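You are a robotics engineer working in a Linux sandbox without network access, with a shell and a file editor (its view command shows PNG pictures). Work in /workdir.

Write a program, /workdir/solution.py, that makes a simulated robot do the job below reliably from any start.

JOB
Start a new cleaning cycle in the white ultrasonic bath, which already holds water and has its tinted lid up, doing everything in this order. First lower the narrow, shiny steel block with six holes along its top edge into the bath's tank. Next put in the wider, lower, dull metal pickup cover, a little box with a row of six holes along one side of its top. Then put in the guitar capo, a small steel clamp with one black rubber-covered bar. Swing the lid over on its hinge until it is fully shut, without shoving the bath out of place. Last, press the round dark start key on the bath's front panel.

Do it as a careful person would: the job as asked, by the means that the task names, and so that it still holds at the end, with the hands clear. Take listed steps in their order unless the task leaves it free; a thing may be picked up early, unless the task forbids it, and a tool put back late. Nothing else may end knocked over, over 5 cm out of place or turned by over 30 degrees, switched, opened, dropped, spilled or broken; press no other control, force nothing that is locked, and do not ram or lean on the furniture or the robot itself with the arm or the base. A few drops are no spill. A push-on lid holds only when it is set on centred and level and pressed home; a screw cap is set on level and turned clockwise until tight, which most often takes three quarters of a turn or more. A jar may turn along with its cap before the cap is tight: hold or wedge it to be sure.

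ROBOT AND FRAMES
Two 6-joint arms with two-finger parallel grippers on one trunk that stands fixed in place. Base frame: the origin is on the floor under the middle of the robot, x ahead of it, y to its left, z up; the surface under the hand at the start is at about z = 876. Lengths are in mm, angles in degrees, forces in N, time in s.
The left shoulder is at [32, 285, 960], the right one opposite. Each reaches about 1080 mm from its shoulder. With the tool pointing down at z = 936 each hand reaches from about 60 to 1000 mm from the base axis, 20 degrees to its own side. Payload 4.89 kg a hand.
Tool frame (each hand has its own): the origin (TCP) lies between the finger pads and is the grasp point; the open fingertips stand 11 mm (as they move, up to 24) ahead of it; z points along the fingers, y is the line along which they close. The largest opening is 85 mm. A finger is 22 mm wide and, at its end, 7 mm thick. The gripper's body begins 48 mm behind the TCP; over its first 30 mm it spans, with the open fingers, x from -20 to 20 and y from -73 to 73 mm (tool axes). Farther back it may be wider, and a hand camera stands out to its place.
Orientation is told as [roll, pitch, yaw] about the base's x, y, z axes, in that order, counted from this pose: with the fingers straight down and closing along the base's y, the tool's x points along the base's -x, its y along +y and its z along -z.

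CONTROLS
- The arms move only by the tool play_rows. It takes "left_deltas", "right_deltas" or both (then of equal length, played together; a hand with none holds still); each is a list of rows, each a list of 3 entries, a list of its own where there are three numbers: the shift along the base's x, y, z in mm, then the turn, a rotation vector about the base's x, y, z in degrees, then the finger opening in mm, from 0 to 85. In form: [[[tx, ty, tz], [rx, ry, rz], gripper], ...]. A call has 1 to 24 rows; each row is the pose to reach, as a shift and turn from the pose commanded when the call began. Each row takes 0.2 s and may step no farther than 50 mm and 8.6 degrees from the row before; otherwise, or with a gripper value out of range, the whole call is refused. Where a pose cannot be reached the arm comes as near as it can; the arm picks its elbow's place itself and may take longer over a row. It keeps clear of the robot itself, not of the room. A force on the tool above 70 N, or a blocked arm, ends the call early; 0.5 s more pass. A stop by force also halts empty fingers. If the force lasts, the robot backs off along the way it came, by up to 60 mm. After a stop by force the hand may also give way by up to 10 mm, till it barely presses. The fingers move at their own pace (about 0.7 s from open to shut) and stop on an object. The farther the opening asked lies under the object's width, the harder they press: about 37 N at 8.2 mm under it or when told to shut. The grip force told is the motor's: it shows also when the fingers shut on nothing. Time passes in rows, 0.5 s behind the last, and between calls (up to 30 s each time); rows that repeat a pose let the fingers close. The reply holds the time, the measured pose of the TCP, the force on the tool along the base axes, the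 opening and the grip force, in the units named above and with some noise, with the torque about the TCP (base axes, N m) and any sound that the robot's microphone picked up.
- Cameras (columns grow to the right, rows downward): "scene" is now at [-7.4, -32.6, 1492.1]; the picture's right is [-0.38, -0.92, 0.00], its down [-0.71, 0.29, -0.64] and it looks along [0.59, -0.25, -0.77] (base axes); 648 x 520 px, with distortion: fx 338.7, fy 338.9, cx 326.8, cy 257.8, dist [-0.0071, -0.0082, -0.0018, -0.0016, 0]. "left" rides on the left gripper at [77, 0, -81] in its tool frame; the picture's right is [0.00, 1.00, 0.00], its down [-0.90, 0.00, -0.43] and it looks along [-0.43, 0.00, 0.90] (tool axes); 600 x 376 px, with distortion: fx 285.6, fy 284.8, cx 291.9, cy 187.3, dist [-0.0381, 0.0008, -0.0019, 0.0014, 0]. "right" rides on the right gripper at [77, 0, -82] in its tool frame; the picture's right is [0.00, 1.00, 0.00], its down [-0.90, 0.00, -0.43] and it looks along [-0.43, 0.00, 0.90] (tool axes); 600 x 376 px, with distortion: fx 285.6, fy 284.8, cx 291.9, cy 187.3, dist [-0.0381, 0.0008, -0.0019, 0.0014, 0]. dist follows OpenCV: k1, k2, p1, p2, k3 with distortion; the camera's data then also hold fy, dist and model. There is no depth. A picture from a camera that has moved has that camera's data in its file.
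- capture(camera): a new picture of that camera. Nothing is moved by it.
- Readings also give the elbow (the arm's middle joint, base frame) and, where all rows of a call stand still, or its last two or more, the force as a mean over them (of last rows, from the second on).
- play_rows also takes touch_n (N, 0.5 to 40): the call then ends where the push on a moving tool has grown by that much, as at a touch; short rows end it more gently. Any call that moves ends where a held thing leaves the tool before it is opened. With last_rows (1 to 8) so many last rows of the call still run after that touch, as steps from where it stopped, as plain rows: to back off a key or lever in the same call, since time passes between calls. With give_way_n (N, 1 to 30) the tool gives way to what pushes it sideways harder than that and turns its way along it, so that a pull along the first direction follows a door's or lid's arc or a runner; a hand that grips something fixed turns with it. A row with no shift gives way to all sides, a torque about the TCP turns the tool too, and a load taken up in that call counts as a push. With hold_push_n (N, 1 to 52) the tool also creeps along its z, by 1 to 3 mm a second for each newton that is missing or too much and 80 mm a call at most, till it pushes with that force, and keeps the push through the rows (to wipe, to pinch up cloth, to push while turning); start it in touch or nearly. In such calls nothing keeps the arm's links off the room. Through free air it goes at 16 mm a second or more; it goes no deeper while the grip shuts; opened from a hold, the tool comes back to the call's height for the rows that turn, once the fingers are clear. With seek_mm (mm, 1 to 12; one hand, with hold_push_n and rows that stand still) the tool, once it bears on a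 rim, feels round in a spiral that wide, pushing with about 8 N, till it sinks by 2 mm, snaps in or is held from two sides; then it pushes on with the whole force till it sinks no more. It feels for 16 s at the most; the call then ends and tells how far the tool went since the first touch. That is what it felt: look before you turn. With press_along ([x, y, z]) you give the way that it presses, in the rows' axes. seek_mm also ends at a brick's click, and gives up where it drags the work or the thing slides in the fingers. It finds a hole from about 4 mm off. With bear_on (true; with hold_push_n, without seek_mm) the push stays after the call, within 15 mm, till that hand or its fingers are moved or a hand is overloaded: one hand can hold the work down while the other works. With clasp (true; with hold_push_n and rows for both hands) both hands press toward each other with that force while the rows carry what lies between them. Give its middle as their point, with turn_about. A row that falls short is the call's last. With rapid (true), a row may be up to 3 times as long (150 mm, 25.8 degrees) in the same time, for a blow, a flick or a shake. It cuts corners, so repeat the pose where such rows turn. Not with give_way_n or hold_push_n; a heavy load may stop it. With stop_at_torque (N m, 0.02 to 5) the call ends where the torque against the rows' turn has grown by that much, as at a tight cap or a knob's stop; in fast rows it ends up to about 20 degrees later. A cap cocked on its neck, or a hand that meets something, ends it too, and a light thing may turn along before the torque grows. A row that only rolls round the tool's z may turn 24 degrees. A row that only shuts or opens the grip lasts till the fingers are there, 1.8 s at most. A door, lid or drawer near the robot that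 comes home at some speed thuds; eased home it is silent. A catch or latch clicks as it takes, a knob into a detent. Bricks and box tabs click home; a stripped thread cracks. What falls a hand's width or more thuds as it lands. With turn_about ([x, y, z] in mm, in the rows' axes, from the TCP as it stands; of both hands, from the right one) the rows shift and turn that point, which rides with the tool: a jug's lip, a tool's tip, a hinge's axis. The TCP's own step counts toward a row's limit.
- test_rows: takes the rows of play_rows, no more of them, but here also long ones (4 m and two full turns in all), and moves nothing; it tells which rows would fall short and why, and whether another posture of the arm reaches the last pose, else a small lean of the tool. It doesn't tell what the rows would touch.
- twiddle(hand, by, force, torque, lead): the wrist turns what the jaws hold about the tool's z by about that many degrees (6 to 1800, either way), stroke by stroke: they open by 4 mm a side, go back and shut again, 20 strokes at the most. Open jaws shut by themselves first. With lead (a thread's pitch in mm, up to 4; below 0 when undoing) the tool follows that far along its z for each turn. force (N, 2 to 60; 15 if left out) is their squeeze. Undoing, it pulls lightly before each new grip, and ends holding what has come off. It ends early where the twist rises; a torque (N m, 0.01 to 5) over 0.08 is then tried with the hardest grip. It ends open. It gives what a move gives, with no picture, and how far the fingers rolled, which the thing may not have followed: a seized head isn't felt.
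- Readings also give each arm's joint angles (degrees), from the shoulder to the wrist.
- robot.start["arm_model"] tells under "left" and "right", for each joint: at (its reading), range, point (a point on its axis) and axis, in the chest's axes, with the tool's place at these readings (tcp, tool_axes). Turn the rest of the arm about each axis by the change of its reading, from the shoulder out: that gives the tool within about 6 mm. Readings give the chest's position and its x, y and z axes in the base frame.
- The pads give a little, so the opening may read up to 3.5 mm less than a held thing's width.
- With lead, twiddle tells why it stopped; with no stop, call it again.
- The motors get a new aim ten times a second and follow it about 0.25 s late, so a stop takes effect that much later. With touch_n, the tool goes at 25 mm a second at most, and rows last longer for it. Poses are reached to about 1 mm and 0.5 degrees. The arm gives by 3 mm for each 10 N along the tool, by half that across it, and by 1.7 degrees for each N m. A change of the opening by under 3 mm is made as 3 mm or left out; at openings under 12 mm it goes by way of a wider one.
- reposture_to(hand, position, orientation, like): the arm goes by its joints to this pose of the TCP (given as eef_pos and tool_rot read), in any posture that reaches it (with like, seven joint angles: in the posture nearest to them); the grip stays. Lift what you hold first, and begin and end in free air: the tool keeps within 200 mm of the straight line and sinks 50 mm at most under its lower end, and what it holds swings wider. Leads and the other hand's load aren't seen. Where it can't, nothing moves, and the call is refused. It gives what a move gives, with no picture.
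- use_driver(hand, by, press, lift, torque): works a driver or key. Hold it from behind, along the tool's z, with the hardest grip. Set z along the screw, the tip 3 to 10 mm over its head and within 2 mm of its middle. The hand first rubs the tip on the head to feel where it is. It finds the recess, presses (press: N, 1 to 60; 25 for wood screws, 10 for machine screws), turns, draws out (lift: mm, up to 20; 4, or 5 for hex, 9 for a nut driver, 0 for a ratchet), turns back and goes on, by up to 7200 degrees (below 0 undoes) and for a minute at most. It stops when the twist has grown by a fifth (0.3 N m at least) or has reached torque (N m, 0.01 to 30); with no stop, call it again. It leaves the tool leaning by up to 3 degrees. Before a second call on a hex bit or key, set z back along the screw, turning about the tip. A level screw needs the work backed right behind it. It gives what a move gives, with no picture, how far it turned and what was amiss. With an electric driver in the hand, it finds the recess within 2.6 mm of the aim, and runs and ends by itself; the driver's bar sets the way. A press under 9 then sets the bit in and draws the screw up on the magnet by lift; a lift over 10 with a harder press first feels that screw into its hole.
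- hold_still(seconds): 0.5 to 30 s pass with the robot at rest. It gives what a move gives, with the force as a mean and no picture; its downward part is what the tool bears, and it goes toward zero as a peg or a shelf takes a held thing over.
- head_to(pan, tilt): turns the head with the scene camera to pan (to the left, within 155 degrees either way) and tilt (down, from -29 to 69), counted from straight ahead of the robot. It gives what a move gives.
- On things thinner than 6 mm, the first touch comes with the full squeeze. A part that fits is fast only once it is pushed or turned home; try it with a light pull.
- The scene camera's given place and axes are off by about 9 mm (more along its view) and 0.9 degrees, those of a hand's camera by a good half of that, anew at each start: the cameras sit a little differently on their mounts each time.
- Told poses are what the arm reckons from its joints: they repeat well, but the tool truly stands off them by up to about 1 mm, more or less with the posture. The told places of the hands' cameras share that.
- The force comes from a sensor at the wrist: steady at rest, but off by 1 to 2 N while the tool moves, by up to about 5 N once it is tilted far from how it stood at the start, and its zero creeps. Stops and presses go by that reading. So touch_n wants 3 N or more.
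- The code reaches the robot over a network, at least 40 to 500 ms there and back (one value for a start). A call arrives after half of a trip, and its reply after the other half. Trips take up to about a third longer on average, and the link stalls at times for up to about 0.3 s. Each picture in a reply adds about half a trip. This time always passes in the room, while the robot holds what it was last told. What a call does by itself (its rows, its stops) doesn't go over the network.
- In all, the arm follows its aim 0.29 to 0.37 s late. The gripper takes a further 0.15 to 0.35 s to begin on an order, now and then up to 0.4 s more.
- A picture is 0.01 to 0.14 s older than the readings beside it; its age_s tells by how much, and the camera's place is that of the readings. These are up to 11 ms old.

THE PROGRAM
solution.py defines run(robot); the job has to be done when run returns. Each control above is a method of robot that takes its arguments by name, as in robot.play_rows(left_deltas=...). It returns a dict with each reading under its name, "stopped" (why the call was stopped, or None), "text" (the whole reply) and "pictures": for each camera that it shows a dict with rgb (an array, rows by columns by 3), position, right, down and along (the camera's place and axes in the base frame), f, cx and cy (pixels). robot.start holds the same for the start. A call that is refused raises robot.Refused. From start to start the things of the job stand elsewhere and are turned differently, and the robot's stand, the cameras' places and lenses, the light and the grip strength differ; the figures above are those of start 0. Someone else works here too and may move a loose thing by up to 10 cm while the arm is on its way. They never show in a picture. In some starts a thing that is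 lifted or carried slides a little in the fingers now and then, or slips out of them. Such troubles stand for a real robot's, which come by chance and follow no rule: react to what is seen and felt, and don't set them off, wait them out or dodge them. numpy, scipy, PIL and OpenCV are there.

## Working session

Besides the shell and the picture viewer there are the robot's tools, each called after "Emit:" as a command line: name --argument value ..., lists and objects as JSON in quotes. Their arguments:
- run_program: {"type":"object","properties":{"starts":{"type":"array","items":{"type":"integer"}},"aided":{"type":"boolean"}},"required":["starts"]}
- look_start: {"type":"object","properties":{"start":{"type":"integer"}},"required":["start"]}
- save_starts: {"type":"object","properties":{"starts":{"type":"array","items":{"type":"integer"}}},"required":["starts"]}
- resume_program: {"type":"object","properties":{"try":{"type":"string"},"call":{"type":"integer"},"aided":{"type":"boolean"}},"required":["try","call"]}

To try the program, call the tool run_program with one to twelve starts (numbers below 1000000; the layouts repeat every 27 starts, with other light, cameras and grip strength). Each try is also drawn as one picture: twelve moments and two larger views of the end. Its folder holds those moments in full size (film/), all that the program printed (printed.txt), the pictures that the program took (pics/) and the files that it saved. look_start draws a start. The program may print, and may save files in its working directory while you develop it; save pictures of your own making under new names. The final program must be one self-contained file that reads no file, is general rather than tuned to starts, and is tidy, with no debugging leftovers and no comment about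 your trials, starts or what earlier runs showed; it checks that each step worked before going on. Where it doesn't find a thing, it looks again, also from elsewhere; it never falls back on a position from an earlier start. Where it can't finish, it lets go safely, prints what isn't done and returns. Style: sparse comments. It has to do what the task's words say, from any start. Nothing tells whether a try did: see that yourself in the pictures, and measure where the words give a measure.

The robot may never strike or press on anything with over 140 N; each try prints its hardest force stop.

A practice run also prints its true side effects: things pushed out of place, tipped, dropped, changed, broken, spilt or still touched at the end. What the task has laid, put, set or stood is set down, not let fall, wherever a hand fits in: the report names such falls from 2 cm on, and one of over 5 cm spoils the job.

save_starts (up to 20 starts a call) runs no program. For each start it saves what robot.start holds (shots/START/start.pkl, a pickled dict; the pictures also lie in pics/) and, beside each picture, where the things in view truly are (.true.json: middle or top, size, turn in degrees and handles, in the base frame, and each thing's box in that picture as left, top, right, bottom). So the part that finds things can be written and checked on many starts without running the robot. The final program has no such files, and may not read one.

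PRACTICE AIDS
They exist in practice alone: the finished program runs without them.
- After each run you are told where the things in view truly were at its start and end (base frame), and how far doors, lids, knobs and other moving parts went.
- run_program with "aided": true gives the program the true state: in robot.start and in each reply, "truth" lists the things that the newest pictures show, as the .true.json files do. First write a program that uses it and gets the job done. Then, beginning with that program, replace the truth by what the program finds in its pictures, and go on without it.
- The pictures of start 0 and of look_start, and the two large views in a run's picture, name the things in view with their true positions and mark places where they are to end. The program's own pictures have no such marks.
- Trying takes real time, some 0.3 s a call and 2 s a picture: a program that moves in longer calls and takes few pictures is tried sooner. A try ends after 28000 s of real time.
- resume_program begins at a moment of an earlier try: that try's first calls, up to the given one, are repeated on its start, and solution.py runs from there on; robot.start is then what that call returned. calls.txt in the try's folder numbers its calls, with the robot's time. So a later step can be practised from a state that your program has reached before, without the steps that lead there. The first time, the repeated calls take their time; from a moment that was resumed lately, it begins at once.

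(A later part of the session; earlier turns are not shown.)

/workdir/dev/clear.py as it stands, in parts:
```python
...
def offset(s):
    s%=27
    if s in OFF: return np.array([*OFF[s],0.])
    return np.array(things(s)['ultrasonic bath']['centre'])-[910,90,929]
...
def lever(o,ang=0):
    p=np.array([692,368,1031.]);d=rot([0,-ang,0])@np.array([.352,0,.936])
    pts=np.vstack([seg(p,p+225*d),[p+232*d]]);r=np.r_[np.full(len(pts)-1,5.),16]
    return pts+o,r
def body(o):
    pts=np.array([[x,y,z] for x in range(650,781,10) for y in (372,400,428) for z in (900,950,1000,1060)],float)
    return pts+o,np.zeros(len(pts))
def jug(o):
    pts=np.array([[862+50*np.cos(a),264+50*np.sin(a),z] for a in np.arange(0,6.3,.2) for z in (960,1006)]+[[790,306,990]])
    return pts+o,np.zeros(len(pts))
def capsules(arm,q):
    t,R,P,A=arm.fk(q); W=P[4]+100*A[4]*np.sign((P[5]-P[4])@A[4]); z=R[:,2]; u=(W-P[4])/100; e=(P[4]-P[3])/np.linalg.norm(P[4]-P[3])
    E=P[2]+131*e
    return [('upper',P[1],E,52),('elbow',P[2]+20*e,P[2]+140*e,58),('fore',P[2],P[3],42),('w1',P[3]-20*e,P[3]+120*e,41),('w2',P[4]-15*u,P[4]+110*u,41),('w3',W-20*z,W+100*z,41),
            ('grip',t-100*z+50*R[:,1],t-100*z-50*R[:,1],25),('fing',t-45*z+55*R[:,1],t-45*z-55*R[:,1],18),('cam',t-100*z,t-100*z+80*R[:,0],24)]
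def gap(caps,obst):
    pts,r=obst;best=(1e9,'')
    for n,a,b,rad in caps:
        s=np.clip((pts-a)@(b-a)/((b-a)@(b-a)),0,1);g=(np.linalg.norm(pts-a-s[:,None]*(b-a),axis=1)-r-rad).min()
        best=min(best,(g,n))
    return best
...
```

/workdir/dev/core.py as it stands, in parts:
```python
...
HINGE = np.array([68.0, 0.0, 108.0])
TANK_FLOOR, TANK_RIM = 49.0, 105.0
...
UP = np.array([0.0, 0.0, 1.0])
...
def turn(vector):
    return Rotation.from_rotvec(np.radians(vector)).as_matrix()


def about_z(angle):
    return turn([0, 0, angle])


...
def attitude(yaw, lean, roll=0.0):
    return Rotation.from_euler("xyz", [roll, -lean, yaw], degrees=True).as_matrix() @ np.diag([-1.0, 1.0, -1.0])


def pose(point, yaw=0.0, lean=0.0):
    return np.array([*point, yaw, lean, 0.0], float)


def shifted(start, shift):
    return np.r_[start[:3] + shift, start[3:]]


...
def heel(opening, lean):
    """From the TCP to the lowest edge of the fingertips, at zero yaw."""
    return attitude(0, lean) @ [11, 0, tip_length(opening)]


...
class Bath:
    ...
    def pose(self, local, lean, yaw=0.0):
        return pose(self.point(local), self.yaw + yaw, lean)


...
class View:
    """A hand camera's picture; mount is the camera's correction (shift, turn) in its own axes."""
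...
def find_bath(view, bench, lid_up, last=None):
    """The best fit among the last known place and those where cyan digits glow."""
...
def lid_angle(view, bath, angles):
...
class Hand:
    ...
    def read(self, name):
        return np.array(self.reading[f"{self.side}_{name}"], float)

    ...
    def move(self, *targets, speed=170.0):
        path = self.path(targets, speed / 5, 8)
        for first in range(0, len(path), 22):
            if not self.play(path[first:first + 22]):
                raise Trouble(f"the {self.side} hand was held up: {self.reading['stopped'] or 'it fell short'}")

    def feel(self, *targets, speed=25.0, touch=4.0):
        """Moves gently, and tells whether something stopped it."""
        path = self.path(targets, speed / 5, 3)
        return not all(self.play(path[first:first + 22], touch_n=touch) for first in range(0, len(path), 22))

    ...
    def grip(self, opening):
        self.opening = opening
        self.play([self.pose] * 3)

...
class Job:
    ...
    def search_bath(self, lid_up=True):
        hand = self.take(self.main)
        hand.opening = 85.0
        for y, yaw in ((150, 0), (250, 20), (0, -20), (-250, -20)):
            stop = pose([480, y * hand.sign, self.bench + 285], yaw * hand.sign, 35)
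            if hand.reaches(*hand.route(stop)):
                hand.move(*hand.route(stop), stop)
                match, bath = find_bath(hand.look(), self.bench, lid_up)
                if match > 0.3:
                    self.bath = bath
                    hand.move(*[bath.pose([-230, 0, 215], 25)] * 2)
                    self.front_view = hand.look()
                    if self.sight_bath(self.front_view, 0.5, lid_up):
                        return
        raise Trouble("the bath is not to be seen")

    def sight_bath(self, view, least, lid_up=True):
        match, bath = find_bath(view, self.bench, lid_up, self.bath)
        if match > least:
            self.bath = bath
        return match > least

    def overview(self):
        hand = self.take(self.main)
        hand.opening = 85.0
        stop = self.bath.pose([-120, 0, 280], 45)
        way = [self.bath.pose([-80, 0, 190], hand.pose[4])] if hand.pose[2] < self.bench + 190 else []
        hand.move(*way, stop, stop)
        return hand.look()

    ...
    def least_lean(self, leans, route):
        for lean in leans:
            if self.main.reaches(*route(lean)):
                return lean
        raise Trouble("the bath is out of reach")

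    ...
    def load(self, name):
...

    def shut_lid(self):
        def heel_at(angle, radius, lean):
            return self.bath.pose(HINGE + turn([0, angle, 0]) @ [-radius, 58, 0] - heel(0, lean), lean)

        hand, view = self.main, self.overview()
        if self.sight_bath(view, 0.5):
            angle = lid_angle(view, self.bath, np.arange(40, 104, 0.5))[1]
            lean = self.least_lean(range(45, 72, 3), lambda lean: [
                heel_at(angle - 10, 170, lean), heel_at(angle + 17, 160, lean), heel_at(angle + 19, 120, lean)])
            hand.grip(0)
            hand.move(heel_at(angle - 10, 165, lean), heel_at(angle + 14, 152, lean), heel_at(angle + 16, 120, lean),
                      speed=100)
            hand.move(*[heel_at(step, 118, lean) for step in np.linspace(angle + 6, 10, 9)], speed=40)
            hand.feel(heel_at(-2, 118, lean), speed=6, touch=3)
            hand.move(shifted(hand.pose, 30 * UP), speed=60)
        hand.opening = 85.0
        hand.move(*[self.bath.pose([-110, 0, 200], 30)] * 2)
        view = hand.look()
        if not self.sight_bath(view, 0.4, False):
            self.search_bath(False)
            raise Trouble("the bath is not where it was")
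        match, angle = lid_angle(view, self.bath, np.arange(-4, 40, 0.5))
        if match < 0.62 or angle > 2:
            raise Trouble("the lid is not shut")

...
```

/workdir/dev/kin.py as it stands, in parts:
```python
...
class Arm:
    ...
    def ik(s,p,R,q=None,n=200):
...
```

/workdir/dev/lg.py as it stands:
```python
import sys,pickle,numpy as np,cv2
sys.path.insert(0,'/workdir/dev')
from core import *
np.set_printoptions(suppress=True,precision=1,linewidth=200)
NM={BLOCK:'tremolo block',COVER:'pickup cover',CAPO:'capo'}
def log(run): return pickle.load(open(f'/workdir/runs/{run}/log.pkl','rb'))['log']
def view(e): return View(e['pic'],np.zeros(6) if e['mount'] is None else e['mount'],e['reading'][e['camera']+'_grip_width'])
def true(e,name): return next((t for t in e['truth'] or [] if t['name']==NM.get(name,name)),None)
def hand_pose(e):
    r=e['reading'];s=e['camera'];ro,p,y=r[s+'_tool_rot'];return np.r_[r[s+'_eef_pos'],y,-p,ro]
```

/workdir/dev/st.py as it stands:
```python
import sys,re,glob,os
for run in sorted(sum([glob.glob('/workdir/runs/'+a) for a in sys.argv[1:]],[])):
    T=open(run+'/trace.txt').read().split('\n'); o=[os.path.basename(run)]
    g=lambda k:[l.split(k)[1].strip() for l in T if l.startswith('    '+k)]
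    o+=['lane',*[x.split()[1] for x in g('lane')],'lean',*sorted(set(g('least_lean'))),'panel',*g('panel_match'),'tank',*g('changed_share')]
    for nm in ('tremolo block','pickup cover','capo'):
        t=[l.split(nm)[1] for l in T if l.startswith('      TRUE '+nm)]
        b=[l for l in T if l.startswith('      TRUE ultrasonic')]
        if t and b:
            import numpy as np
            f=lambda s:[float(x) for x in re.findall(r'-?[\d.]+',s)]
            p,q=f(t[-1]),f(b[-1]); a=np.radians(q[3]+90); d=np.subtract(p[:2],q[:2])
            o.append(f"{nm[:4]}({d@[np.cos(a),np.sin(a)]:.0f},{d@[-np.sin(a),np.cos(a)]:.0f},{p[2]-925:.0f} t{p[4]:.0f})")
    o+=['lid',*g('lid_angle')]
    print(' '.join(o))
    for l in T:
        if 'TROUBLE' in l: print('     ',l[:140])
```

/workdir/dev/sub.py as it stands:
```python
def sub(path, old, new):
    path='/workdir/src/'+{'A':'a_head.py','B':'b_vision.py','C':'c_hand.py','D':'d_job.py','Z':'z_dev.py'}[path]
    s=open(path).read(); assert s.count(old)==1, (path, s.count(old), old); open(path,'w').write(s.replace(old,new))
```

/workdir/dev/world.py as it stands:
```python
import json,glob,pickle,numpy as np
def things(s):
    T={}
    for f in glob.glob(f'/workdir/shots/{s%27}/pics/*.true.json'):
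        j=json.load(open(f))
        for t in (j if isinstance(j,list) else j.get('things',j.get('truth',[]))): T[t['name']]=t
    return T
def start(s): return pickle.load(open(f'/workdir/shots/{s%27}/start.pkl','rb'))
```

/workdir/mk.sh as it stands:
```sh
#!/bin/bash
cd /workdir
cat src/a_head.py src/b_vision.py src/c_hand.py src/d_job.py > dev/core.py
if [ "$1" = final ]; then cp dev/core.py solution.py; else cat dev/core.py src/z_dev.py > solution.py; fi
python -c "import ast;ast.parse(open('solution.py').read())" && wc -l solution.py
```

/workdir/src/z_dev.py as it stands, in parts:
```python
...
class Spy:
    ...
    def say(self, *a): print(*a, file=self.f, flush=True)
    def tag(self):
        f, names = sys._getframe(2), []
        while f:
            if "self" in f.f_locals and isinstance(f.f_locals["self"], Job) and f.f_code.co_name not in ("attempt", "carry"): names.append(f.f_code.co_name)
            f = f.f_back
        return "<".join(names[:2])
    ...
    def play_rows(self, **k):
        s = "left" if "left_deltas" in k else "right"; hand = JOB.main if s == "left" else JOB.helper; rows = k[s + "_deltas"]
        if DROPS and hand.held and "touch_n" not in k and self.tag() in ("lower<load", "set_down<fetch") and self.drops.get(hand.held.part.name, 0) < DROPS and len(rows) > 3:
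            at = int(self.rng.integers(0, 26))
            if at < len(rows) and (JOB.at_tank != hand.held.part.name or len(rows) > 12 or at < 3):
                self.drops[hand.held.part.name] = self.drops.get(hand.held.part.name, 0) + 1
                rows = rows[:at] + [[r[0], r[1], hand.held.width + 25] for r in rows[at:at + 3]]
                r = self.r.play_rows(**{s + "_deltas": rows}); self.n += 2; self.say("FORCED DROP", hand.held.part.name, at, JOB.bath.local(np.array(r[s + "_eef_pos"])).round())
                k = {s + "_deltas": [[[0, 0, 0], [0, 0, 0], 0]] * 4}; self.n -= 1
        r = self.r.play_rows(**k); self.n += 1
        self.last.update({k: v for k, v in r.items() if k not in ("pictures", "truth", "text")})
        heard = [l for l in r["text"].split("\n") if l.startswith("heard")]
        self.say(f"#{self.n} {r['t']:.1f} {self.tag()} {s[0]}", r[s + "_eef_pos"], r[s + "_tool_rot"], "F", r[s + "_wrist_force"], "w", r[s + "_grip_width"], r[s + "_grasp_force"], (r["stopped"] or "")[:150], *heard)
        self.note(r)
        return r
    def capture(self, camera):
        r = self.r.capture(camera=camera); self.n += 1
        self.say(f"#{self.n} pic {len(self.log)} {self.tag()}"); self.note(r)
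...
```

```bash
cd /workdir/dev && python st.py '026*' '028*' | cut -c1-230; cat > topt.py <<'E'
from clear import *
from core import Bath,heel,attitude,HINGE,turn,TANK_FLOOR,about_z,UP
def bath_of(s):
    t=things(s)['ultrasonic bath'];return Bath(np.r_[t['centre'][:2],876.],t['yaw']+90)
arm=Arm(start(2),'left')
def ev(poses,o):
    q=None;g=(1e9,'');j=(1e9,'');b=(1e9,'');ok=True;el=1e9
    for p in poses:
        q,e=arm.ik(p[:3],attitude(*p[3:]),q,80);ok&=e<.5 and q[2]>8;c=capsules(arm,q);el=min(el,q[2])
        g=min(g,gap(c,lever(o)));j=min(j,gap(c,jug(o)));b=min(b,gap(c,body(o)))
    return ok,g,j,b,el
CASES=[(s,bath_of(s),offset(s)) for s in (2,7,8,15,0,1,3,11,12,19,22,23)]
CASES+=[('yaw-12',Bath(np.array([910,40,876.]),-12),offset(23)),('yaw12',Bath(np.array([970,10,876.]),12),offset(23)),('left',Bath(np.array([950,70,876.]),-6),offset(23))]
if __name__=='__main__':
  for side,dy,absolute in ((58,0,0),(-58,0,0),(58,15,1),(-58,0,1),(-58,-10,1),(58,25,1)):
    print('side',side,'yaw',dy,'abs',absolute);out=[]
    for s,b,o in CASES:
        yaw=dy-b.yaw*absolute
        H=lambda a,r,l:b.pose(HINGE+turn([0,a,0])@[-r,side,0]-about_z(yaw)@heel(0,l),l,yaw)
        for lean in range(45,80,3):
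            if ev([H(65,170,lean),H(92,160,lean),H(94,120,lean)],o)[0]:break
        r=ev([H(65,165,lean),H(89,152,lean),H(91,120,lean)]+[H(a,118,lean) for a in np.linspace(81,-2,10)],o)
        out.append(f"{s}:L{lean}{'' if r[0] else '!'} {r[1][0]:.0f}/{r[2][0]:.0f}/{r[3][0]:.0f}")
    print('  ',' | '.join(out))
E
python topt.py
```

```text
026_start300 lane 59.84 lean 23 45 panel 0.91 0.85 0.84 tank 0.17 0.16 0.2 trem(3,49,18 t0) pick(0,-48,9 t0) capo(3,9,5 t0) lid (0.48 72.0) (0.83 -1.0)
026_start301 lane 47.56 lean 23 45 panel 0.95 0.8 0.85 tank 0.16 0.15 0.14 trem(4,49,18 t0) pick(2,-48,9 t0) capo(3,2,5 t0) lid (0.66 73.5) (0.76 0.0)
026_start302 lane 47.95 lean 23 45 panel 0.96 0.85 0.9 tank 0.16 0.12 0.18 trem(4,51,18 t0) pick(0,-48,9 t0) capo(2,12,5 t0) lid (0.66 74.0) (0.78 0.0)
026_start303 lane 52.43 lean 25 45 panel 0.89 0.88 0.89 tank 0.16 0.14 0.2 trem(4,50,18 t0) pick(1,-48,9 t0) capo(4,12,5 t0) lid (0.67 73.5) (0.81 -0.5)
026_start304 lane 151.6 lean 23 45 panel 0.94 0.95 0.95 tank 0.14 0.15 0.33 trem(5,52,18 t0) pick(1,-47,9 t0) capo(2,11,5 t0) lid (0.69 74.0) (0.74 0.5)
      !!! TROUBLE the steel block slipped out of the fingers
026_start305 lane 104.58 lean 23 45 panel 0.93 0.95 0.95 tank 0.16 0.16 0.21 trem(5,51,18 t0) pick(1,-47,9 t0) capo(2,2,5 t0) lid (0.71 73.5) (0.82 -0.5)
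026_start306 lane 48.47 lean 23 45 panel 0.92 0.93 0.93 tank 0.16 0.1 0.16 trem(5,50,18 t0) pick(0,-47,9 t0) capo(3,3,5 t0) lid (0.65 74.0) (0.8 0.0)
026_start307 lane 47.44 lean 23 45 panel 0.92 0.91 0.9 tank 0.16 0.16 0.25 trem(6,52,18 t0) pick(0,-47,9 t0) capo(6,10,5 t0) lid (0.69 73.5) (0.8 0.0)
026_start320 lane 50.89 lean 23 45 panel 0.92 0.88 0.88 tank 0.15 0.15 0.28 trem(3,52,18 t0) pick(1,-48,9 t0) capo(3,11,5 t0) lid (0.69 74.0) (0.83 0.0)
026_start321 lane 51.18 lean 23 29 45 panel 0.96 0.89 0.91 tank 0.16 0.11 0.3 trem(3,51,18 t0) pick(0,-47,9 t0) capo(6,10,5 t0) lid (0.65 73.5) (0.75 -0.5)
      !!! TROUBLE the grip on the pickup cover missed
026_start322 lane 47.19 lean 23 45 panel 0.94 0.89 0.88 tank 0.15 0.11 0.19 trem(4,51,18 t0) pick(-1,-48,9 t0) capo(1,11,5 t0) lid (0.68 73.5) (0.76 -0.5)
      !!! TROUBLE the fingers met something beside the capo
026_start323 lane 52.54 lean 23 45 panel 0.92 0.84 0.86 tank 0.16 0.11 0.23 trem(4,52,18 t0) pick(0,-48,9 t0) capo(3,2,5 t0) lid (0.67 74.0) (0.79 0.0)
      !!! TROUBLE the grip on the pickup cover missed
028_start407 lane -24.71 lean 27 51 panel 0.95 0.9 0.9 tank 0.14 0.1 0.18 trem(8,51,18 t0) pick(1,-48,9 t0) capo(5,10,5 t0) lid (0.71 73.0) (0.74 0.0)
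side 58 yaw 0 abs 0
   2:L54 -6/16/1 | 7:L45 81/48/118 | 8:L45 59/29/97 | 15:L45 16/18/42 | 0:L48 13/20/35 | 1:L45 24/21/50 | 3:L45 10/21/39 | 11:L51 11/20/28 | 12:L45 17/21/44 | 19:L45 3/21/36 | 22:L45 63/21/94 | 23:L45 6/21/37 | yaw-12:L45 -16/12/8 | yaw12:L60 74/51/94 | left:L48 -29/10/-7
side -58 yaw 0 abs 0
   2:L60 102/94/111 | 7:L45 181/158/215 | 8:L45 161/138/194 | 15:L57 131/113/143 | 0:L63 136/119/143 | 1:L45 122/118/145 | 3:L48 118/118/140 | 11:L78 129/68/118 | 12:L54 126/118/141 | 19:L66 119/106/111 | 22:L45 145/118/169 | 23:L54 122/118/139 | yaw-12:L48 89/99/90 | yaw12:L78! 157/61/132 | left:L57 76/71/84
side 58 yaw 15 abs 1
   2:L72 106/27/106 | 7:L45 103/56/140 | 8:L45 86/36/122 | 15:L51 71/28/86 | 0:L54 64/36/79 | 1:L45 59/34/85 | 3:L45 50/34/79 | 11:L63 78/38/87 | 12:L48 58/34/80 | 19:L54 58/36/75 | 22:L45 90/34/117 | 23:L45 48/34/77 | yaw-12:L51 64/23/66 | yaw12:L66 85/55/90 | left:L57 38/2/46
side -58 yaw 0 abs 1
   2:L69 153/100/145 | 7:L45 164/154/199 | 8:L45 147/134/180 | 15:L60 138/115/145 | 0:L63 136/119/143 | 1:L45 122/118/145 | 3:L48 118/118/140 | 11:L78 129/68/118 | 12:L54 126/118/141 | 19:L66 119/106/111 | 22:L45 145/118/169 | 23:L54 122/118/139 | yaw-12:L54 127/111/128 | yaw12:L78! 113/16/102 | left:L63 101/77/107
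side -58 yaw -10 abs 1
   2:L60 109/96/118 | 7:L45 136/148/172 | 8:L45 119/130/154 | 15:L54 103/107/115 | 0:L57 93/108/105 | 1:L45 93/110/117 | 3:L45 87/110/112 | 11:L66 97/99/100 | 12:L51 90/109/108 | 19:L60 90/108/103 | 22:L45 120/110/146 | 23:L51 85/109/105 | yaw-12:L48 95/101/97 | yaw12:L78! 78/12/74 | left:L57 62/68/69
side 58 yaw 25 abs 1
   2:L78! 132/28/124 | 7:L45 128/66/165 | 8:L45 112/45/147 | 15:L63 119/41/127 | 0:L66 119/52/126 | 1:L45 83/44/110 | 3:L45 77/44/106 | 11:L78! 112/32/107 | 12:L54 96/47/112 | 19:L66 102/52/100 | 22:L45 109/44/135 | 23:L54 89/47/108 | yaw-12:L60 102/35/108 | yaw12:L78! 107/19/100 | left:L78 85/2/76
```

```bash
cd /workdir/dev && cat > topt2.py <<'E'
from topt import *
for name,f in (('now',lambda t,b:(0,0)),('ramp20',lambda t,b:(t*(20-b.yaw),0)),('ramp20 lean35',lambda t,b:(t*(20-b.yaw),t)),('5+ramp20 lean35',lambda t,b:(5+t*15-b.yaw,t)),('max+ramp',lambda t,b:((1-t)*max(0,5-b.yaw)+t*(22-b.yaw),t))):
    print(name)
    for s,b,o in CASES:
        if s in (7,8,22,1,12,15,0,3): continue
        def H(a,r,l,t=0):
            yaw,k=f(t,b);l=l+k*(35-l)
            return b.pose(HINGE+turn([0,a,0])@[-r,58,0]-about_z(yaw)@heel(0,l),l,yaw)
        for lean in range(45,80,3):
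            if ev([H(65,170,lean),H(92,160,lean),H(94,120,lean)],o)[0]:break
        P=[H(65,165,lean),H(89,152,lean),H(91,120,lean)]+[H(a,118,lean,t) for a,t in zip(np.linspace(81,10,9),np.linspace(0,1,9))]+[H(-2,118,lean,1)]
        R=[ev([p],o) for p in P]
        print(f"   {s:7} L{lean}",' '.join(f"{r[1][0]:3.0f}{'' if r[0] else '!'}" for r in R),' jug',f"{min(r[2][0] for r in R):.0f}",' body',f"{min(r[3][0] for r in R):.0f}")
print('tank')
for s,b,o in CASES:
    out=[]
    for y,yaw in ((50,0),(50,8),(19,0),(-50,0),(-50,-6)):
        F=lambda x,yy,z,l:b.pose(np.array([x,yy,z+25])-about_z(yaw)@(heel(14,l)+[17,0,0]*np.array(1)),l,yaw)
        for lean in range(23,50,2):
            if ev([F(8,y,122,lean),F(8,y,TANK_FLOOR-9,lean)],o)[0]:break
        r=ev([F(-140,.3*y,120,lean),F(-60,.6*y,118,lean)]+[F(4,y,z,lean) for z in (116,94,70,TANK_FLOOR)],o)
        out.append(f"y{y},{yaw}: L{lean} {r[1][0]:.0f}/{r[2][0]:.0f}")
    print(f"   {s:7}",' | '.join(out))
E
python topt2.py
```

```text
now
         2 L54   7  18  25  23  13   6   2   1   0  -0  -1  -3  -6  jug 16  body 1
        11 L51  53  11  16  19  25  32  39  45  49  51  52  50  45  jug 20  body 28
        19 L45  31   3   4   7  15  22  28  33  37  39  39  38  33  jug 21  body 36
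        23 L45  40   6   6  12  22  28  35  41  45  47  48  46  40  jug 21  body 37
   yaw-12  L45  15 -16 -13 -11  -7  -0   7  14  19  21  22  19  12  jug 12  body 8
   yaw12   L60  96  79  74  83  90  92  95  97 100 102 104 104 105  jug 51  body 94
   left    L48  -9 -29 -13 -21 -29 -27 -20 -13  -7  -4  -4  -6 -13  jug 10  body -7
ramp20
         2 L54   7  18  25  23  26  34  44  55  66  78  89 101 101  jug 34  body 94
        11 L51  53  11  16  19  32  45  56  66  75  82  88  93  90  jug 41  body 91
        19 L45  31   3   4   7  20  34  45  54  62  69  75  79  76  jug 39  body 90
        23 L45  40   6   6  12  26  40  50  60  68  75  80  84  81  jug 39  body 91
   yaw-12  L45  15 -16 -13 -11   3  16  29  40  50  58  65  72  69  jug 27  body 83
   yaw12   L60  96  79  74  83  93  99 106 112 118 123 128 132 133  jug 60  body 94
   left    L48  -9 -29 -13 -21 -19  -9   2  12  22  30  37  44  43  jug 10  body 59
ramp20 lean35
         2 L54   7  18  25  23  26  33  42  50  58  64  70  75  75  jug 38  body 94
        11 L51  53  11  16  19  31  43  52  60  66  69  71  70  67  jug 36  body 102
        19 L45  31   3   4   7  17  28  39  49  55  59  62  63  60  jug 36  body 101
        23 L45  40   6   6  12  23  35  46  55  61  65  68  68  65  jug 36  body 102
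   yaw-12  L45  15 -16 -13 -11   1  15  27  37  44  50  54  57  54  jug 26  body 95
   yaw12   L60  96  79  74  83  90  92  94  96  98  98  97  96  96  jug 58  body 94
   left    L48  -9 -29 -13 -21 -19 -10  -1   8  14  19  23  26  24  jug 18  body 78
5+ramp20 lean35
         2 L60  65  79  77  78  80  78  77  77  77  77  76  75  75  jug 38  body 103
        11 L54  64  32  34  36  45  53  61  67  71  73  72  70  67  jug 36  body 102
        19 L48  45  18  24  27  34  42  50  56  60  63  63  63  60  jug 36  body 101
        23 L45  48  20  20  24  32  42  51  60  64  67  69  68  65  jug 36  body 102
   yaw-12  L45  41  33  35  32  35  40  46  53  56  57  57  57  54  jug 26  body 95
   yaw12   L57  69  52  53  61  66  72  79  85  89  93  95  96  96  jug 58  body 94
   left    L51  12   4  19  13  12  15  18  22  24  26  26  26  24  jug 18  body 78
max+ramp
         2 L60  65  79  77  78  81  80  80  80  80  80  80  79  79  jug 39  body 103
        11 L54  64  32  34  36  45  54  62  69  73  75  75  73  70  jug 37  body 102
        19 L48  45  18  24  27  34  43  51  58  62  65  66  66  64  jug 37  body 105
        23 L45  48  20  20  24  33  43  52  62  67  70  71  71  69  jug 37  body 106
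   yaw-12  L45  41  33  35  32  36  41  48  54  58  60  60  60  57  jug 27  body 99
   yaw12   L60  96  79  74  83  91  94  97  99 101 102 101 100 100  jug 59  body 94
   left    L51  12   4  19  13  13  16  20  24  27  29  30  29  28  jug 18  body 82
tank
         2 y50,0: L23 24/57 | y50,8: L23 37/62 | y19,0: L23 42/83 | y-50,0: L27 81/102 | y-50,-6: L27 70/98
         7 y50,0: L23 94/54 | y50,8: L23 105/57 | y19,0: L23 117/84 | y-50,0: L23 174/149 | y-50,-6: L23 164/146
         8 y50,0: L23 72/45 | y50,8: L23 84/46 | y19,0: L23 97/72 | y-50,0: L23 155/130 | y-50,-6: L23 144/128
        15 y50,0: L23 21/33 | y50,8: L23 34/33 | y19,0: L23 49/58 | y-50,0: L25 99/115 | y-50,-6: L23 86/114
         0 y50,0: L23 21/6 | y50,8: L23 32/10 | y19,0: L23 45/35 | y-50,0: L27 110/102 | y-50,-6: L25 97/100
         1 y50,0: L23 32/6 | y50,8: L23 45/10 | y19,0: L23 58/35 | y-50,0: L23 114/103 | y-50,-6: L23 104/100
         3 y50,0: L23 20/6 | y50,8: L23 31/10 | y19,0: L23 44/35 | y-50,0: L23 104/103 | y-50,-6: L23 94/100
        11 y50,0: L23 14/6 | y50,8: L23 26/10 | y19,0: L25 43/35 | y-50,0: L33 114/101 | y-50,-6: L31 99/98
        12 y50,0: L23 26/6 | y50,8: L23 39/10 | y19,0: L23 52/35 | y-50,0: L23 110/103 | y-50,-6: L23 99/100
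        19 y50,0: L23 7/6 | y50,8: L23 20/10 | y19,0: L23 35/35 | y-50,0: L29 103/102 | y-50,-6: L27 89/99
        22 y50,0: L23 71/6 | y50,8: L23 81/10 | y19,0: L23 92/35 | y-50,0: L23 146/103 | y-50,-6: L23 136/100
        23 y50,0: L23 13/6 | y50,8: L23 24/10 | y19,0: L23 38/35 | y-50,0: L23 97/103 | y-50,-6: L23 88/100
   yaw-12  y50,0: L23 -7/12 | y50,8: L23 6/11 | y19,0: L23 19/35 | y-50,0: L23 73/97 | y-50,-6: L23 64/96
   yaw12   y50,0: L27 66/53 | y50,8: L31 85/57 | y19,0: L33 95/82 | y-50,0: L49 152/81 | y-50,-6: L45 137/72
   left    y50,0: L23 -22/13 | y50,8: L23 -10/9 | y19,0: L23 3/28 | y-50,0: L25 50/80 | y-50,-6: L25 40/80
```

```bash
cd /workdir/dev && cat > topt3.py <<'E'
from topt import *
def cup(o):
    pts=np.array([[830+31*np.cos(a),-80+31*np.sin(a),951] for a in np.arange(0,6.3,.3)]+[[920+65*np.cos(a),-210+65*np.sin(a),961] for a in np.arange(0,6.3,.3)])
    return pts+o,np.zeros(len(pts))
for side,ay in ((-62,-10),(-62,-15),(-62,-20),(-66,-25),(62,10)):
    print('side',side,'abs yaw',ay);out=[]
    for s,b,o in CASES:
        yaw=ay-b.yaw
        H=lambda a,r,l:b.pose(HINGE+turn([0,a,0])@[-r,side,0]-about_z(yaw)@heel(0,l),l,yaw)
        for lean in range(45,80,3):
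            if ev([H(64,170,lean),H(91,160,lean),H(93,120,lean)],o)[0]:break
        P=[H(64,165,lean),H(88,152,lean),H(90,120,lean)]+[H(a,118,lean) for a in np.linspace(80,-2,10)]
        r=ev(P,o);c=min(gap(capsules(arm,arm.ik(p[:3],attitude(*p[3:]))[0]),cup(o))[0] for p in P[-3:])
        out.append(f"{s}:L{lean}{'' if r[0] else '!'} {r[1][0]:.0f}/{r[2][0]:.0f}/{r[3][0]:.0f}/{c:.0f}")
    print('  ',' | '.join(out))
E
python topt3.py; python - <<'E'
from lg import *
import glob,json,os
R=[]
for f in sorted(glob.glob('/workdir/runs/0[12]*/log.pkl')):
    for e in pickle.load(open(f,'rb'))['log']:
        if e['tag']=='overview<shut_lid':
            v=view(e);b=Bath(**e['bath']);m,b2=find_bath(v,e['z'],True,b)
            R.append((*lid_angle(v,b2,np.arange(40,104,.5)),*lid_angle(v,b2,np.arange(-4,40,.5)),m))
            if R[-1][0]<.55 or R[-1][2]>.2: print(f.split('/')[-2],np.round(R[-1],2).tolist())
R=np.array(R);print(len(R),np.round(R.min(0),2).tolist(),np.round(R.max(0),2).tolist())
e=[e for e in log('028_start407') if e['tag']=='overview<shut_lid'][0]
for n in (211,221):
    j=json.load(open(f'/workdir/runs/027_start407/pics/{n}_left.json'));j['rgb']=cv2.imread(f'/workdir/runs/027_start407/pics/{n}_left.png')[...,::-1]
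    v=View(j,e['mount'],85);m,b=find_bath(v,e['z'],True,Bath(**e['bath']));print(n,m,lid_angle(v,b,np.arange(40,104,.5)),lid_angle(v,b,np.arange(-4,40,.5)))
E
```

```text
side -62 abs yaw -10
   2:L60 113/97/121/58 | 7:L45 139/152/175/67 | 8:L45 123/134/157/72 | 15:L54 106/107/119/63 | 0:L57 97/112/109/67 | 1:L45 97/113/120/73 | 3:L45 91/113/116/73 | 11:L66 101/101/103/61 | 12:L51 94/113/112/70 | 19:L60 93/112/105/65 | 22:L45 124/113/149/73 | 23:L51 89/113/109/70 | yaw-12:L48 99/104/100/79 | yaw12:L78! 81/5/78/37 | left:L57 65/72/73/83
side -62 abs yaw -15
   2:L60 94/92/103/59 | 7:L45 126/149/162/67 | 8:L45 109/130/145/72 | 15:L54 89/103/101/64 | 0:L57 80/108/91/70 | 1:L45 83/110/107/75 | 3:L45 76/110/102/75 | 11:L63 80/107/89/67 | 12:L51 78/109/96/73 | 19:L57 77/108/91/70 | 22:L45 111/110/138/75 | 23:L48 73/109/96/74 | yaw-12:L48 84/101/85/82 | yaw12:L78 68/24/60/37 | left:L54 49/70/56/88
side -62 abs yaw -20
   2:L57 77/89/86/63 | 7:L45 112/144/150/67 | 8:L45 96/125/133/72 | 15:L54 73/100/84/66 | 0:L54 60/104/74/75 | 1:L45 69/107/94/78 | 3:L45 62/107/88/78 | 11:L63 61/102/70/71 | 12:L51 62/105/80/76 | 19:L54 57/104/74/75 | 22:L45 99/107/127/78 | 23:L48 58/106/81/77 | yaw-12:L48 69/97/70/85 | yaw12:L78 51/20/45/38 | left:L54 32/67/39/92
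side -66 abs yaw -25
   2:L57 63/82/73/64 | 7:L45 103/143/142/67 | 8:L45 87/124/125/72 | 15:L54 62/94/72/67 | 0:L57 50/104/60/75 | 1:L45 59/109/85/79 | 3:L45 52/109/79/79 | 11:L63 46/100/55/73 | 12:L51 50/106/68/77 | 19:L54 45/100/61/76 | 22:L45 89/109/120/79 | 23:L48 47/108/70/78 | yaw-12:L45 61/100/67/87 | yaw12:L78 36/16/31/39 | left:L54 19/67/26/94
side 62 abs yaw 10
   2:L60 69/20/78/130 | 7:L45 88/48/125/115 | 8:L45 69/29/106/135 | 15:L48 49/21/68/139 | 0:L51 42/27/58/143 | 1:L45 44/27/70/146 | 3:L45 33/27/61/146 | 11:L57 50/28/59/140 | 12:L45 39/27/65/146 | 19:L48 30/27/56/144 | 22:L45 79/27/107/146 | 23:L45 30/27/60/146 | yaw-12:L48 45/16/49/152 | yaw12:L57 65/45/97/109 | left:L51 15/7/23/177
015_start115 [0.67, 73.5, 0.49, 2.0, 0.96]
015_start119 [0.72, 74.0, 0.49, 2.5, 0.95]
015_start121 [0.66, 73.5, 0.51, 2.0, 0.95]
016_start116 [0.66, 74.0, 0.51, 2.5, 0.92]
016_start118 [0.7, 74.0, 0.49, 2.5, 0.95]
016_start120 [0.61, 73.5, 0.47, 2.0, 0.93]
016_start124 [0.66, 74.0, 0.47, 2.0, 0.93]
016_start125 [0.68, 74.0, 0.5, 2.5, 0.92]
016_start126 [0.71, 74.0, 0.49, 2.5, 0.95]
016_start127 [0.7, 74.0, 0.49, 2.0, 0.95]
016_start128 [0.68, 73.5, 0.5, 2.0, 0.94]
016_start129 [0.63, 73.5, 0.48, 2.5, 0.95]
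016_start131 [0.63, 73.5, 0.48, 2.5, 0.96]
019_start134 [0.69, 74.0, 0.47, 2.5, 0.94]
019_start138 [0.69, 74.0, 0.51, 2.0, 0.95]
019_start138 [0.08, 40.0, 0.78, 13.5, 0.65]
019_start139 [0.7, 74.0, 0.5, 2.5, 0.95]
019_start140 [0.66, 74.0, 0.49, 2.5, 0.94]
019_start141 [0.7, 74.5, 0.48, 2.0, 0.91]
019_start142 [0.68, 73.5, 0.49, 2.0, 0.93]
019_start143 [0.71, 74.0, 0.4, 2.0, 0.86]
021_start200 [0.73, 74.0, 0.5, 2.0, 0.96]
026_start300 [0.48, 72.0, 0.46, 2.5, 0.91]
026_start301 [0.66, 73.5, 0.5, 2.0, 0.93]
026_start302 [0.66, 74.0, 0.49, 2.5, 0.95]
026_start303 [0.67, 73.5, 0.5, 2.0, 0.96]
026_start304 [0.69, 74.0, 0.48, 2.5, 0.92]
026_start305 [0.71, 73.5, 0.47, 2.0, 0.92]
026_start306 [0.65, 74.0, 0.5, 2.0, 0.95]
026_start307 [0.69, 73.5, 0.47, 2.0, 0.94]
026_start320 [0.69, 74.0, 0.48, 2.5, 0.92]
026_start321 [0.65, 73.5, 0.52, 2.0, 0.95]
026_start322 [0.68, 73.5, 0.49, 2.0, 0.94]
026_start323 [0.67, 74.0, 0.48, 2.0, 0.94]
028_start407 [0.71, 73.0, 0.46, 2.0, 0.9]
35 [0.08, 40.0, 0.4, 2.0, 0.65] [0.73, 74.5, 0.78, 13.5, 0.96]
211 0.9065335474976706 (np.float32(0.6993674), np.float64(73.0)) (np.float32(0.46130422), np.float64(2.0))
221 0.5406924854625356 (np.float32(0.00334137), np.float64(40.0)) (np.float32(0.9293561), np.float64(0.0))
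```

```bash
cd /workdir/dev && python - <<'E'
from sub import sub
s=open('/workdir/src/d_job.py').read()
old=s[s.index("    def shut_lid(self):"):s.index("        hand.opening = 85.0\n        hand.move(*[self.bath.pose([-110, 0, 200], 30)] * 2)")]
new='''    def swing_lid(self, angle):
        """Draws the lid over by its right half, which keeps the wrist away from the bench's left end."""
        def heel_at(angle, radius, lean):
            point = HINGE + turn([0, angle, 0]) @ [-radius, -62, 0]
            return self.bath.pose(point - about_z(yaw) @ heel(0, lean), lean, yaw)

        hand, yaw = self.main, -12
        lean = self.least_lean(range(45, 76, 3), lambda lean: [
            heel_at(angle - 10, 170, lean), heel_at(angle + 17, 160, lean), heel_at(angle + 19, 120, lean)])
        hand.grip(0)
        hand.move(heel_at(angle - 10, 165, lean), heel_at(angle + 14, 152, lean), heel_at(angle + 16, 120, lean),
                  speed=100)
        hand.move(*[heel_at(step, 118, lean) for step in np.linspace(angle + 6, 10, 9)], speed=40)
        hand.feel(heel_at(-2, 118, lean), speed=6, touch=3)
        hand.move(shifted(hand.pose, 35 * UP), speed=60)

    def shut_lid(self):
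        hand, view = self.main, self.overview()
        if self.sight_bath(view, 0.5):
            match, angle = lid_angle(view, self.bath, np.arange(40, 104, 0.5))
            if match > 0.2:
                self.swing_lid(angle)
'''
sub('D',old,new)
sub('Z','''        heard = [l for l in r["text"].split("\\n") if l.startswith("heard")]
''','''        heard = [l for l in r["text"].split("\\n") if l.startswith("heard")]
        for l in r["text"].split("\\n"):
            if l and not l.startswith(("t:", "left_", "right_", "chest ", "head pan", "left joints allow", "right joints allow", "heard", "stopped in row")) and l != getattr(self, "odd", None): self.say("  ODD", f"#{self.n}", self.tag(), l[:260]); self.odd = l
''')
E
cd .. && ./mk.sh && awk 'length>120' dev/core.py
```

```text
1252 solution.py
```

Emit:
run_program --starts '[407,524,532]' --aided true

```text
start 407: the program ran to its end; ended at 360 s after 206 calls; force stops 0; side effects: none; picture: runs/030_start407/film.png
truly, at the start (base frame, mm): tremolo block middle [361.0, -90.0, 894.0], turned -90.0 degrees; ultrasonic bath middle [966.0, 65.0, 929.0], turned -102.0 degrees; pickup cover middle [373.0, 253.0, 885.0], turned 94.0 degrees; capo middle [567.0, -721.0, 885.0], turned 173.0 degrees; bath lid middle [1016.0, 54.0, 1052.0], turned to 74.0 degrees (shut 0.0, open 100.0); start key middle [889.0, 31.0, 902.0], slid to -0.0 (shut 0.0, open 2.0); fourth tuning key middle [527.0, 70.0, 886.0], turned to -0.0 degrees (shut 0.0, open 360.0); fifth tuning key middle [527.0, 34.0, 886.0], turned to -0.0 degrees (shut 0.0, open 360.0); sixth tuning key middle [527.0, -2.0, 886.0], turned to -0.0 degrees (shut 0.0, open 360.0)
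truly, at the end (base frame, mm): tremolo block middle [982.0, 112.0, 943.0], turned -12.0 degrees; ultrasonic bath middle [966.0, 65.0, 929.0], turned -102.0 degrees; bath lid middle [964.0, 65.0, 986.0], turned to -0.0 degrees (shut 0.0, open 100.0); start key middle [889.0, 31.0, 902.0], slid to -0.0 (shut 0.0, open 2.0); felt rubbing block middle [520.0, -610.0, 891.0], turned -10.0 degrees; press ram middle [670.0, 400.0, 1012.0], slid to 0.0 (shut 0.0, open 24.0); press lever middle [734.0, 368.0, 1142.0], turned to -0.0 degrees (shut 0.0, open 110.0)
truly, parts that move: bath lid turns from 0 (shut) to 100 (open) degrees: 74 at the start, -0 to 74 on the way, -0 at the end; start key slides from 0 (shut) to 2 (open) mm: -0 at the start, -0 to 1.5 on the way, -0 at the end; fourth tuning key turns from 0 (shut) to 360 (open) degrees: -0 at the start, -0 to -0 on the way, -0 at the end; fifth tuning key turns from 0 (shut) to 360 (open) degrees: -0 at the start, -0 to -0 on the way, -0 at the end; sixth tuning key turns from 0 (shut) to 360 (open) degrees: -0 at the start, -0 to -0 on the way, -0 at the end; capo jaw turns from 10 (shut) to -8 (open) degrees: -0 at the start, -0 to -0 on the way, -0 at the end; third tuning key turns from 0 (shut) to 360 (open) degrees: 0 at the start, 0 to 0 on the way, 0 at the end; second tuning key turns from 0 (shut) to 360 (open) degrees: 0 at the start, 0 to 0 on the way, 0 at the end
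Done.

start 524: the program ran to its end; ended at 376 s after 278 calls; force stops 0; side effects: none; picture: runs/030_start524/film.png
truly, at the start (base frame, mm): tremolo block middle [427.0, -255.0, 894.0], turned -78.0 degrees; ultrasonic bath middle [960.0, 40.0, 929.0], turned -90.0 degrees; pickup cover middle [345.0, 144.0, 885.0], turned -6.0 degrees; capo middle [517.0, -772.0, 885.0], turned 103.0 degrees; bath lid middle [1012.0, 40.0, 1052.0], turned to 75.0 degrees (shut 0.0, open 100.0); start key middle [892.0, -10.0, 902.0], slid to -0.0 (shut 0.0, open 2.0); oiling tin middle [590.0, 150.0, 882.0], turned -90.0 degrees; fourth tuning key middle [577.0, 20.0, 886.0], turned to -0.0 degrees (shut 0.0, open 360.0); fifth tuning key middle [577.0, -16.0, 886.0], turned to -0.0 degrees (shut 0.0, open 360.0); press lever middle [784.0, 318.0, 1142.0], turned to -0.0 degrees (shut 0.0, open 110.0); sixth tuning key middle [577.0, -52.0, 886.0], turned to -0.0 degrees (shut 0.0, open 360.0); press ram middle [720.0, 350.0, 1012.0], slid to 0.0 (shut 0.0, open 24.0); third tuning key middle [683.0, 20.0, 886.0], turned to 0.0 degrees (shut 0.0, open 360.0); second tuning key middle [683.0, -16.0, 886.0], turned to 0.0 degrees (shut 0.0, open 360.0); fret middle [730.0, 200.0, 900.0], slid to 0.0 (shut 0.0, open 2.0); fretting test block middle [730.0, 200.0, 888.0], turned -90.0 degrees
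truly, at the end (base frame, mm): tremolo block middle [966.0, 91.0, 943.0], turned -1.0 degrees; ultrasonic bath middle [960.0, 40.0, 929.0], turned -90.0 degrees; bath lid middle [958.0, 40.0, 986.0], turned to -0.0 degrees (shut 0.0, open 100.0); start key middle [892.0, -10.0, 902.0], slid to -0.0 (shut 0.0, open 2.0); felt rubbing block middle [570.0, -660.0, 891.0], turned -10.0 degrees
truly, parts that move: bath lid turns from 0 (shut) to 100 (open) degrees: 75 at the start, -0 to 75 on the way, -0 at the end; start key slides from 0 (shut) to 2 (open) mm: -0 at the start, -0 to 1.5 on the way, -0 at the end; fourth tuning key turns from 0 (shut) to 360 (open) degrees: -0 at the start, -0 to -0 on the way, -0 at the end; fifth tuning key turns from 0 (shut) to 360 (open) degrees: -0 at the start, -0 to -0 on the way, -0 at the end; press lever turns from 0 (shut) to 110 (open) degrees: -0 at the start, -0 to -0 on the way, -0 at the end; sixth tuning key turns from 0 (shut) to 360 (open) degrees: -0 at the start, -0 to -0 on the way, -0 at the end; press ram slides from 0 (shut) to 24 (open) mm: 0 at the start, 0 to 0 on the way, 0 at the end; third tuning key turns from 0 (shut) to 360 (open) degrees: 0 at the start, 0 to 0 on the way, 0 at the end
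Trouble: the steel block slipped out of the fingers.
Trouble: the pickup cover is not where it was.
Done.

start 532: the program ran to its end; ended at 395 s after 264 calls; force stops 0; side effects: none; picture: runs/030_start532/film.png
truly, at the start (base frame, mm): tremolo block middle [335.0, 20.0, 894.0], turned 82.0 degrees; ultrasonic bath middle [910.0, -10.0, 929.0], turned -90.0 degrees; pickup cover middle [338.0, -111.0, 885.0], turned 168.0 degrees; capo middle [624.0, -943.0, 885.0], turned -90.0 degrees; bath lid middle [962.0, -10.0, 1052.0], turned to 75.0 degrees (shut 0.0, open 100.0); start key middle [842.0, -60.0, 902.0], slid to -0.0 (shut 0.0, open 2.0); press lever middle [734.0, 268.0, 1142.0], turned to -0.0 degrees (shut 0.0, open 110.0); press ram middle [670.0, 300.0, 1012.0], slid to 0.0 (shut 0.0, open 24.0); oiling tin middle [540.0, 100.0, 882.0], turned -90.0 degrees; fourth tuning key middle [527.0, -30.0, 886.0], turned to -0.0 degrees (shut 0.0, open 360.0); fret middle [680.0, 150.0, 900.0], slid to 0.0 (shut 0.0, open 2.0); fifth tuning key middle [527.0, -66.0, 886.0], turned to -0.0 degrees (shut 0.0, open 360.0); fretting test block middle [680.0, 150.0, 888.0], turned -90.0 degrees; third tuning key middle [633.0, -30.0, 886.0], turned to 0.0 degrees (shut 0.0, open 360.0); sixth tuning key middle [527.0, -102.0, 886.0], turned to -0.0 degrees (shut 0.0, open 360.0); second tuning key middle [633.0, -66.0, 886.0], turned to 0.0 degrees (shut 0.0, open 360.0)
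truly, at the end (base frame, mm): ultrasonic bath middle [910.0, -10.0, 929.0], turned -90.0 degrees; capo middle [917.0, -3.0, 948.0], turned -173.0 degrees; bath lid middle [908.0, -10.0, 986.0], turned to -0.0 degrees (shut 0.0, open 100.0); start key middle [842.0, -60.0, 902.0], slid to -0.0 (shut 0.0, open 2.0); felt rubbing block middle [520.0, -710.0, 891.0], turned -10.0 degrees
truly, parts that move: bath lid turns from 0 (shut) to 100 (open) degrees: 75 at the start, -0 to 75 on the way, -0 at the end; start key slides from 0 (shut) to 2 (open) mm: -0 at the start, -0 to 1.5 on the way, -0 at the end; press lever turns from 0 (shut) to 110 (open) degrees: -0 at the start, -0 to -0 on the way, -0 at the end; press ram slides from 0 (shut) to 24 (open) mm: 0 at the start, 0 to 0 on the way, 0 at the end; fourth tuning key turns from 0 (shut) to 360 (open) degrees: -0 at the start, -0 to -0 on the way, -0 at the end; fret slides from 0 (shut) to 2 (open) mm: 0 at the start, 0 to 0 on the way, 0 at the end; fifth tuning key turns from 0 (shut) to 360 (open) degrees: -0 at the start, -0 to -0 on the way, -0 at the end; third tuning key turns from 0 (shut) to 360 (open) degrees: 0 at the start, 0 to 0 on the way, 0 at the end
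Trouble: the steel block slipped out of the fingers.
Trouble: the pickup cover is not where it was.
Done.
```

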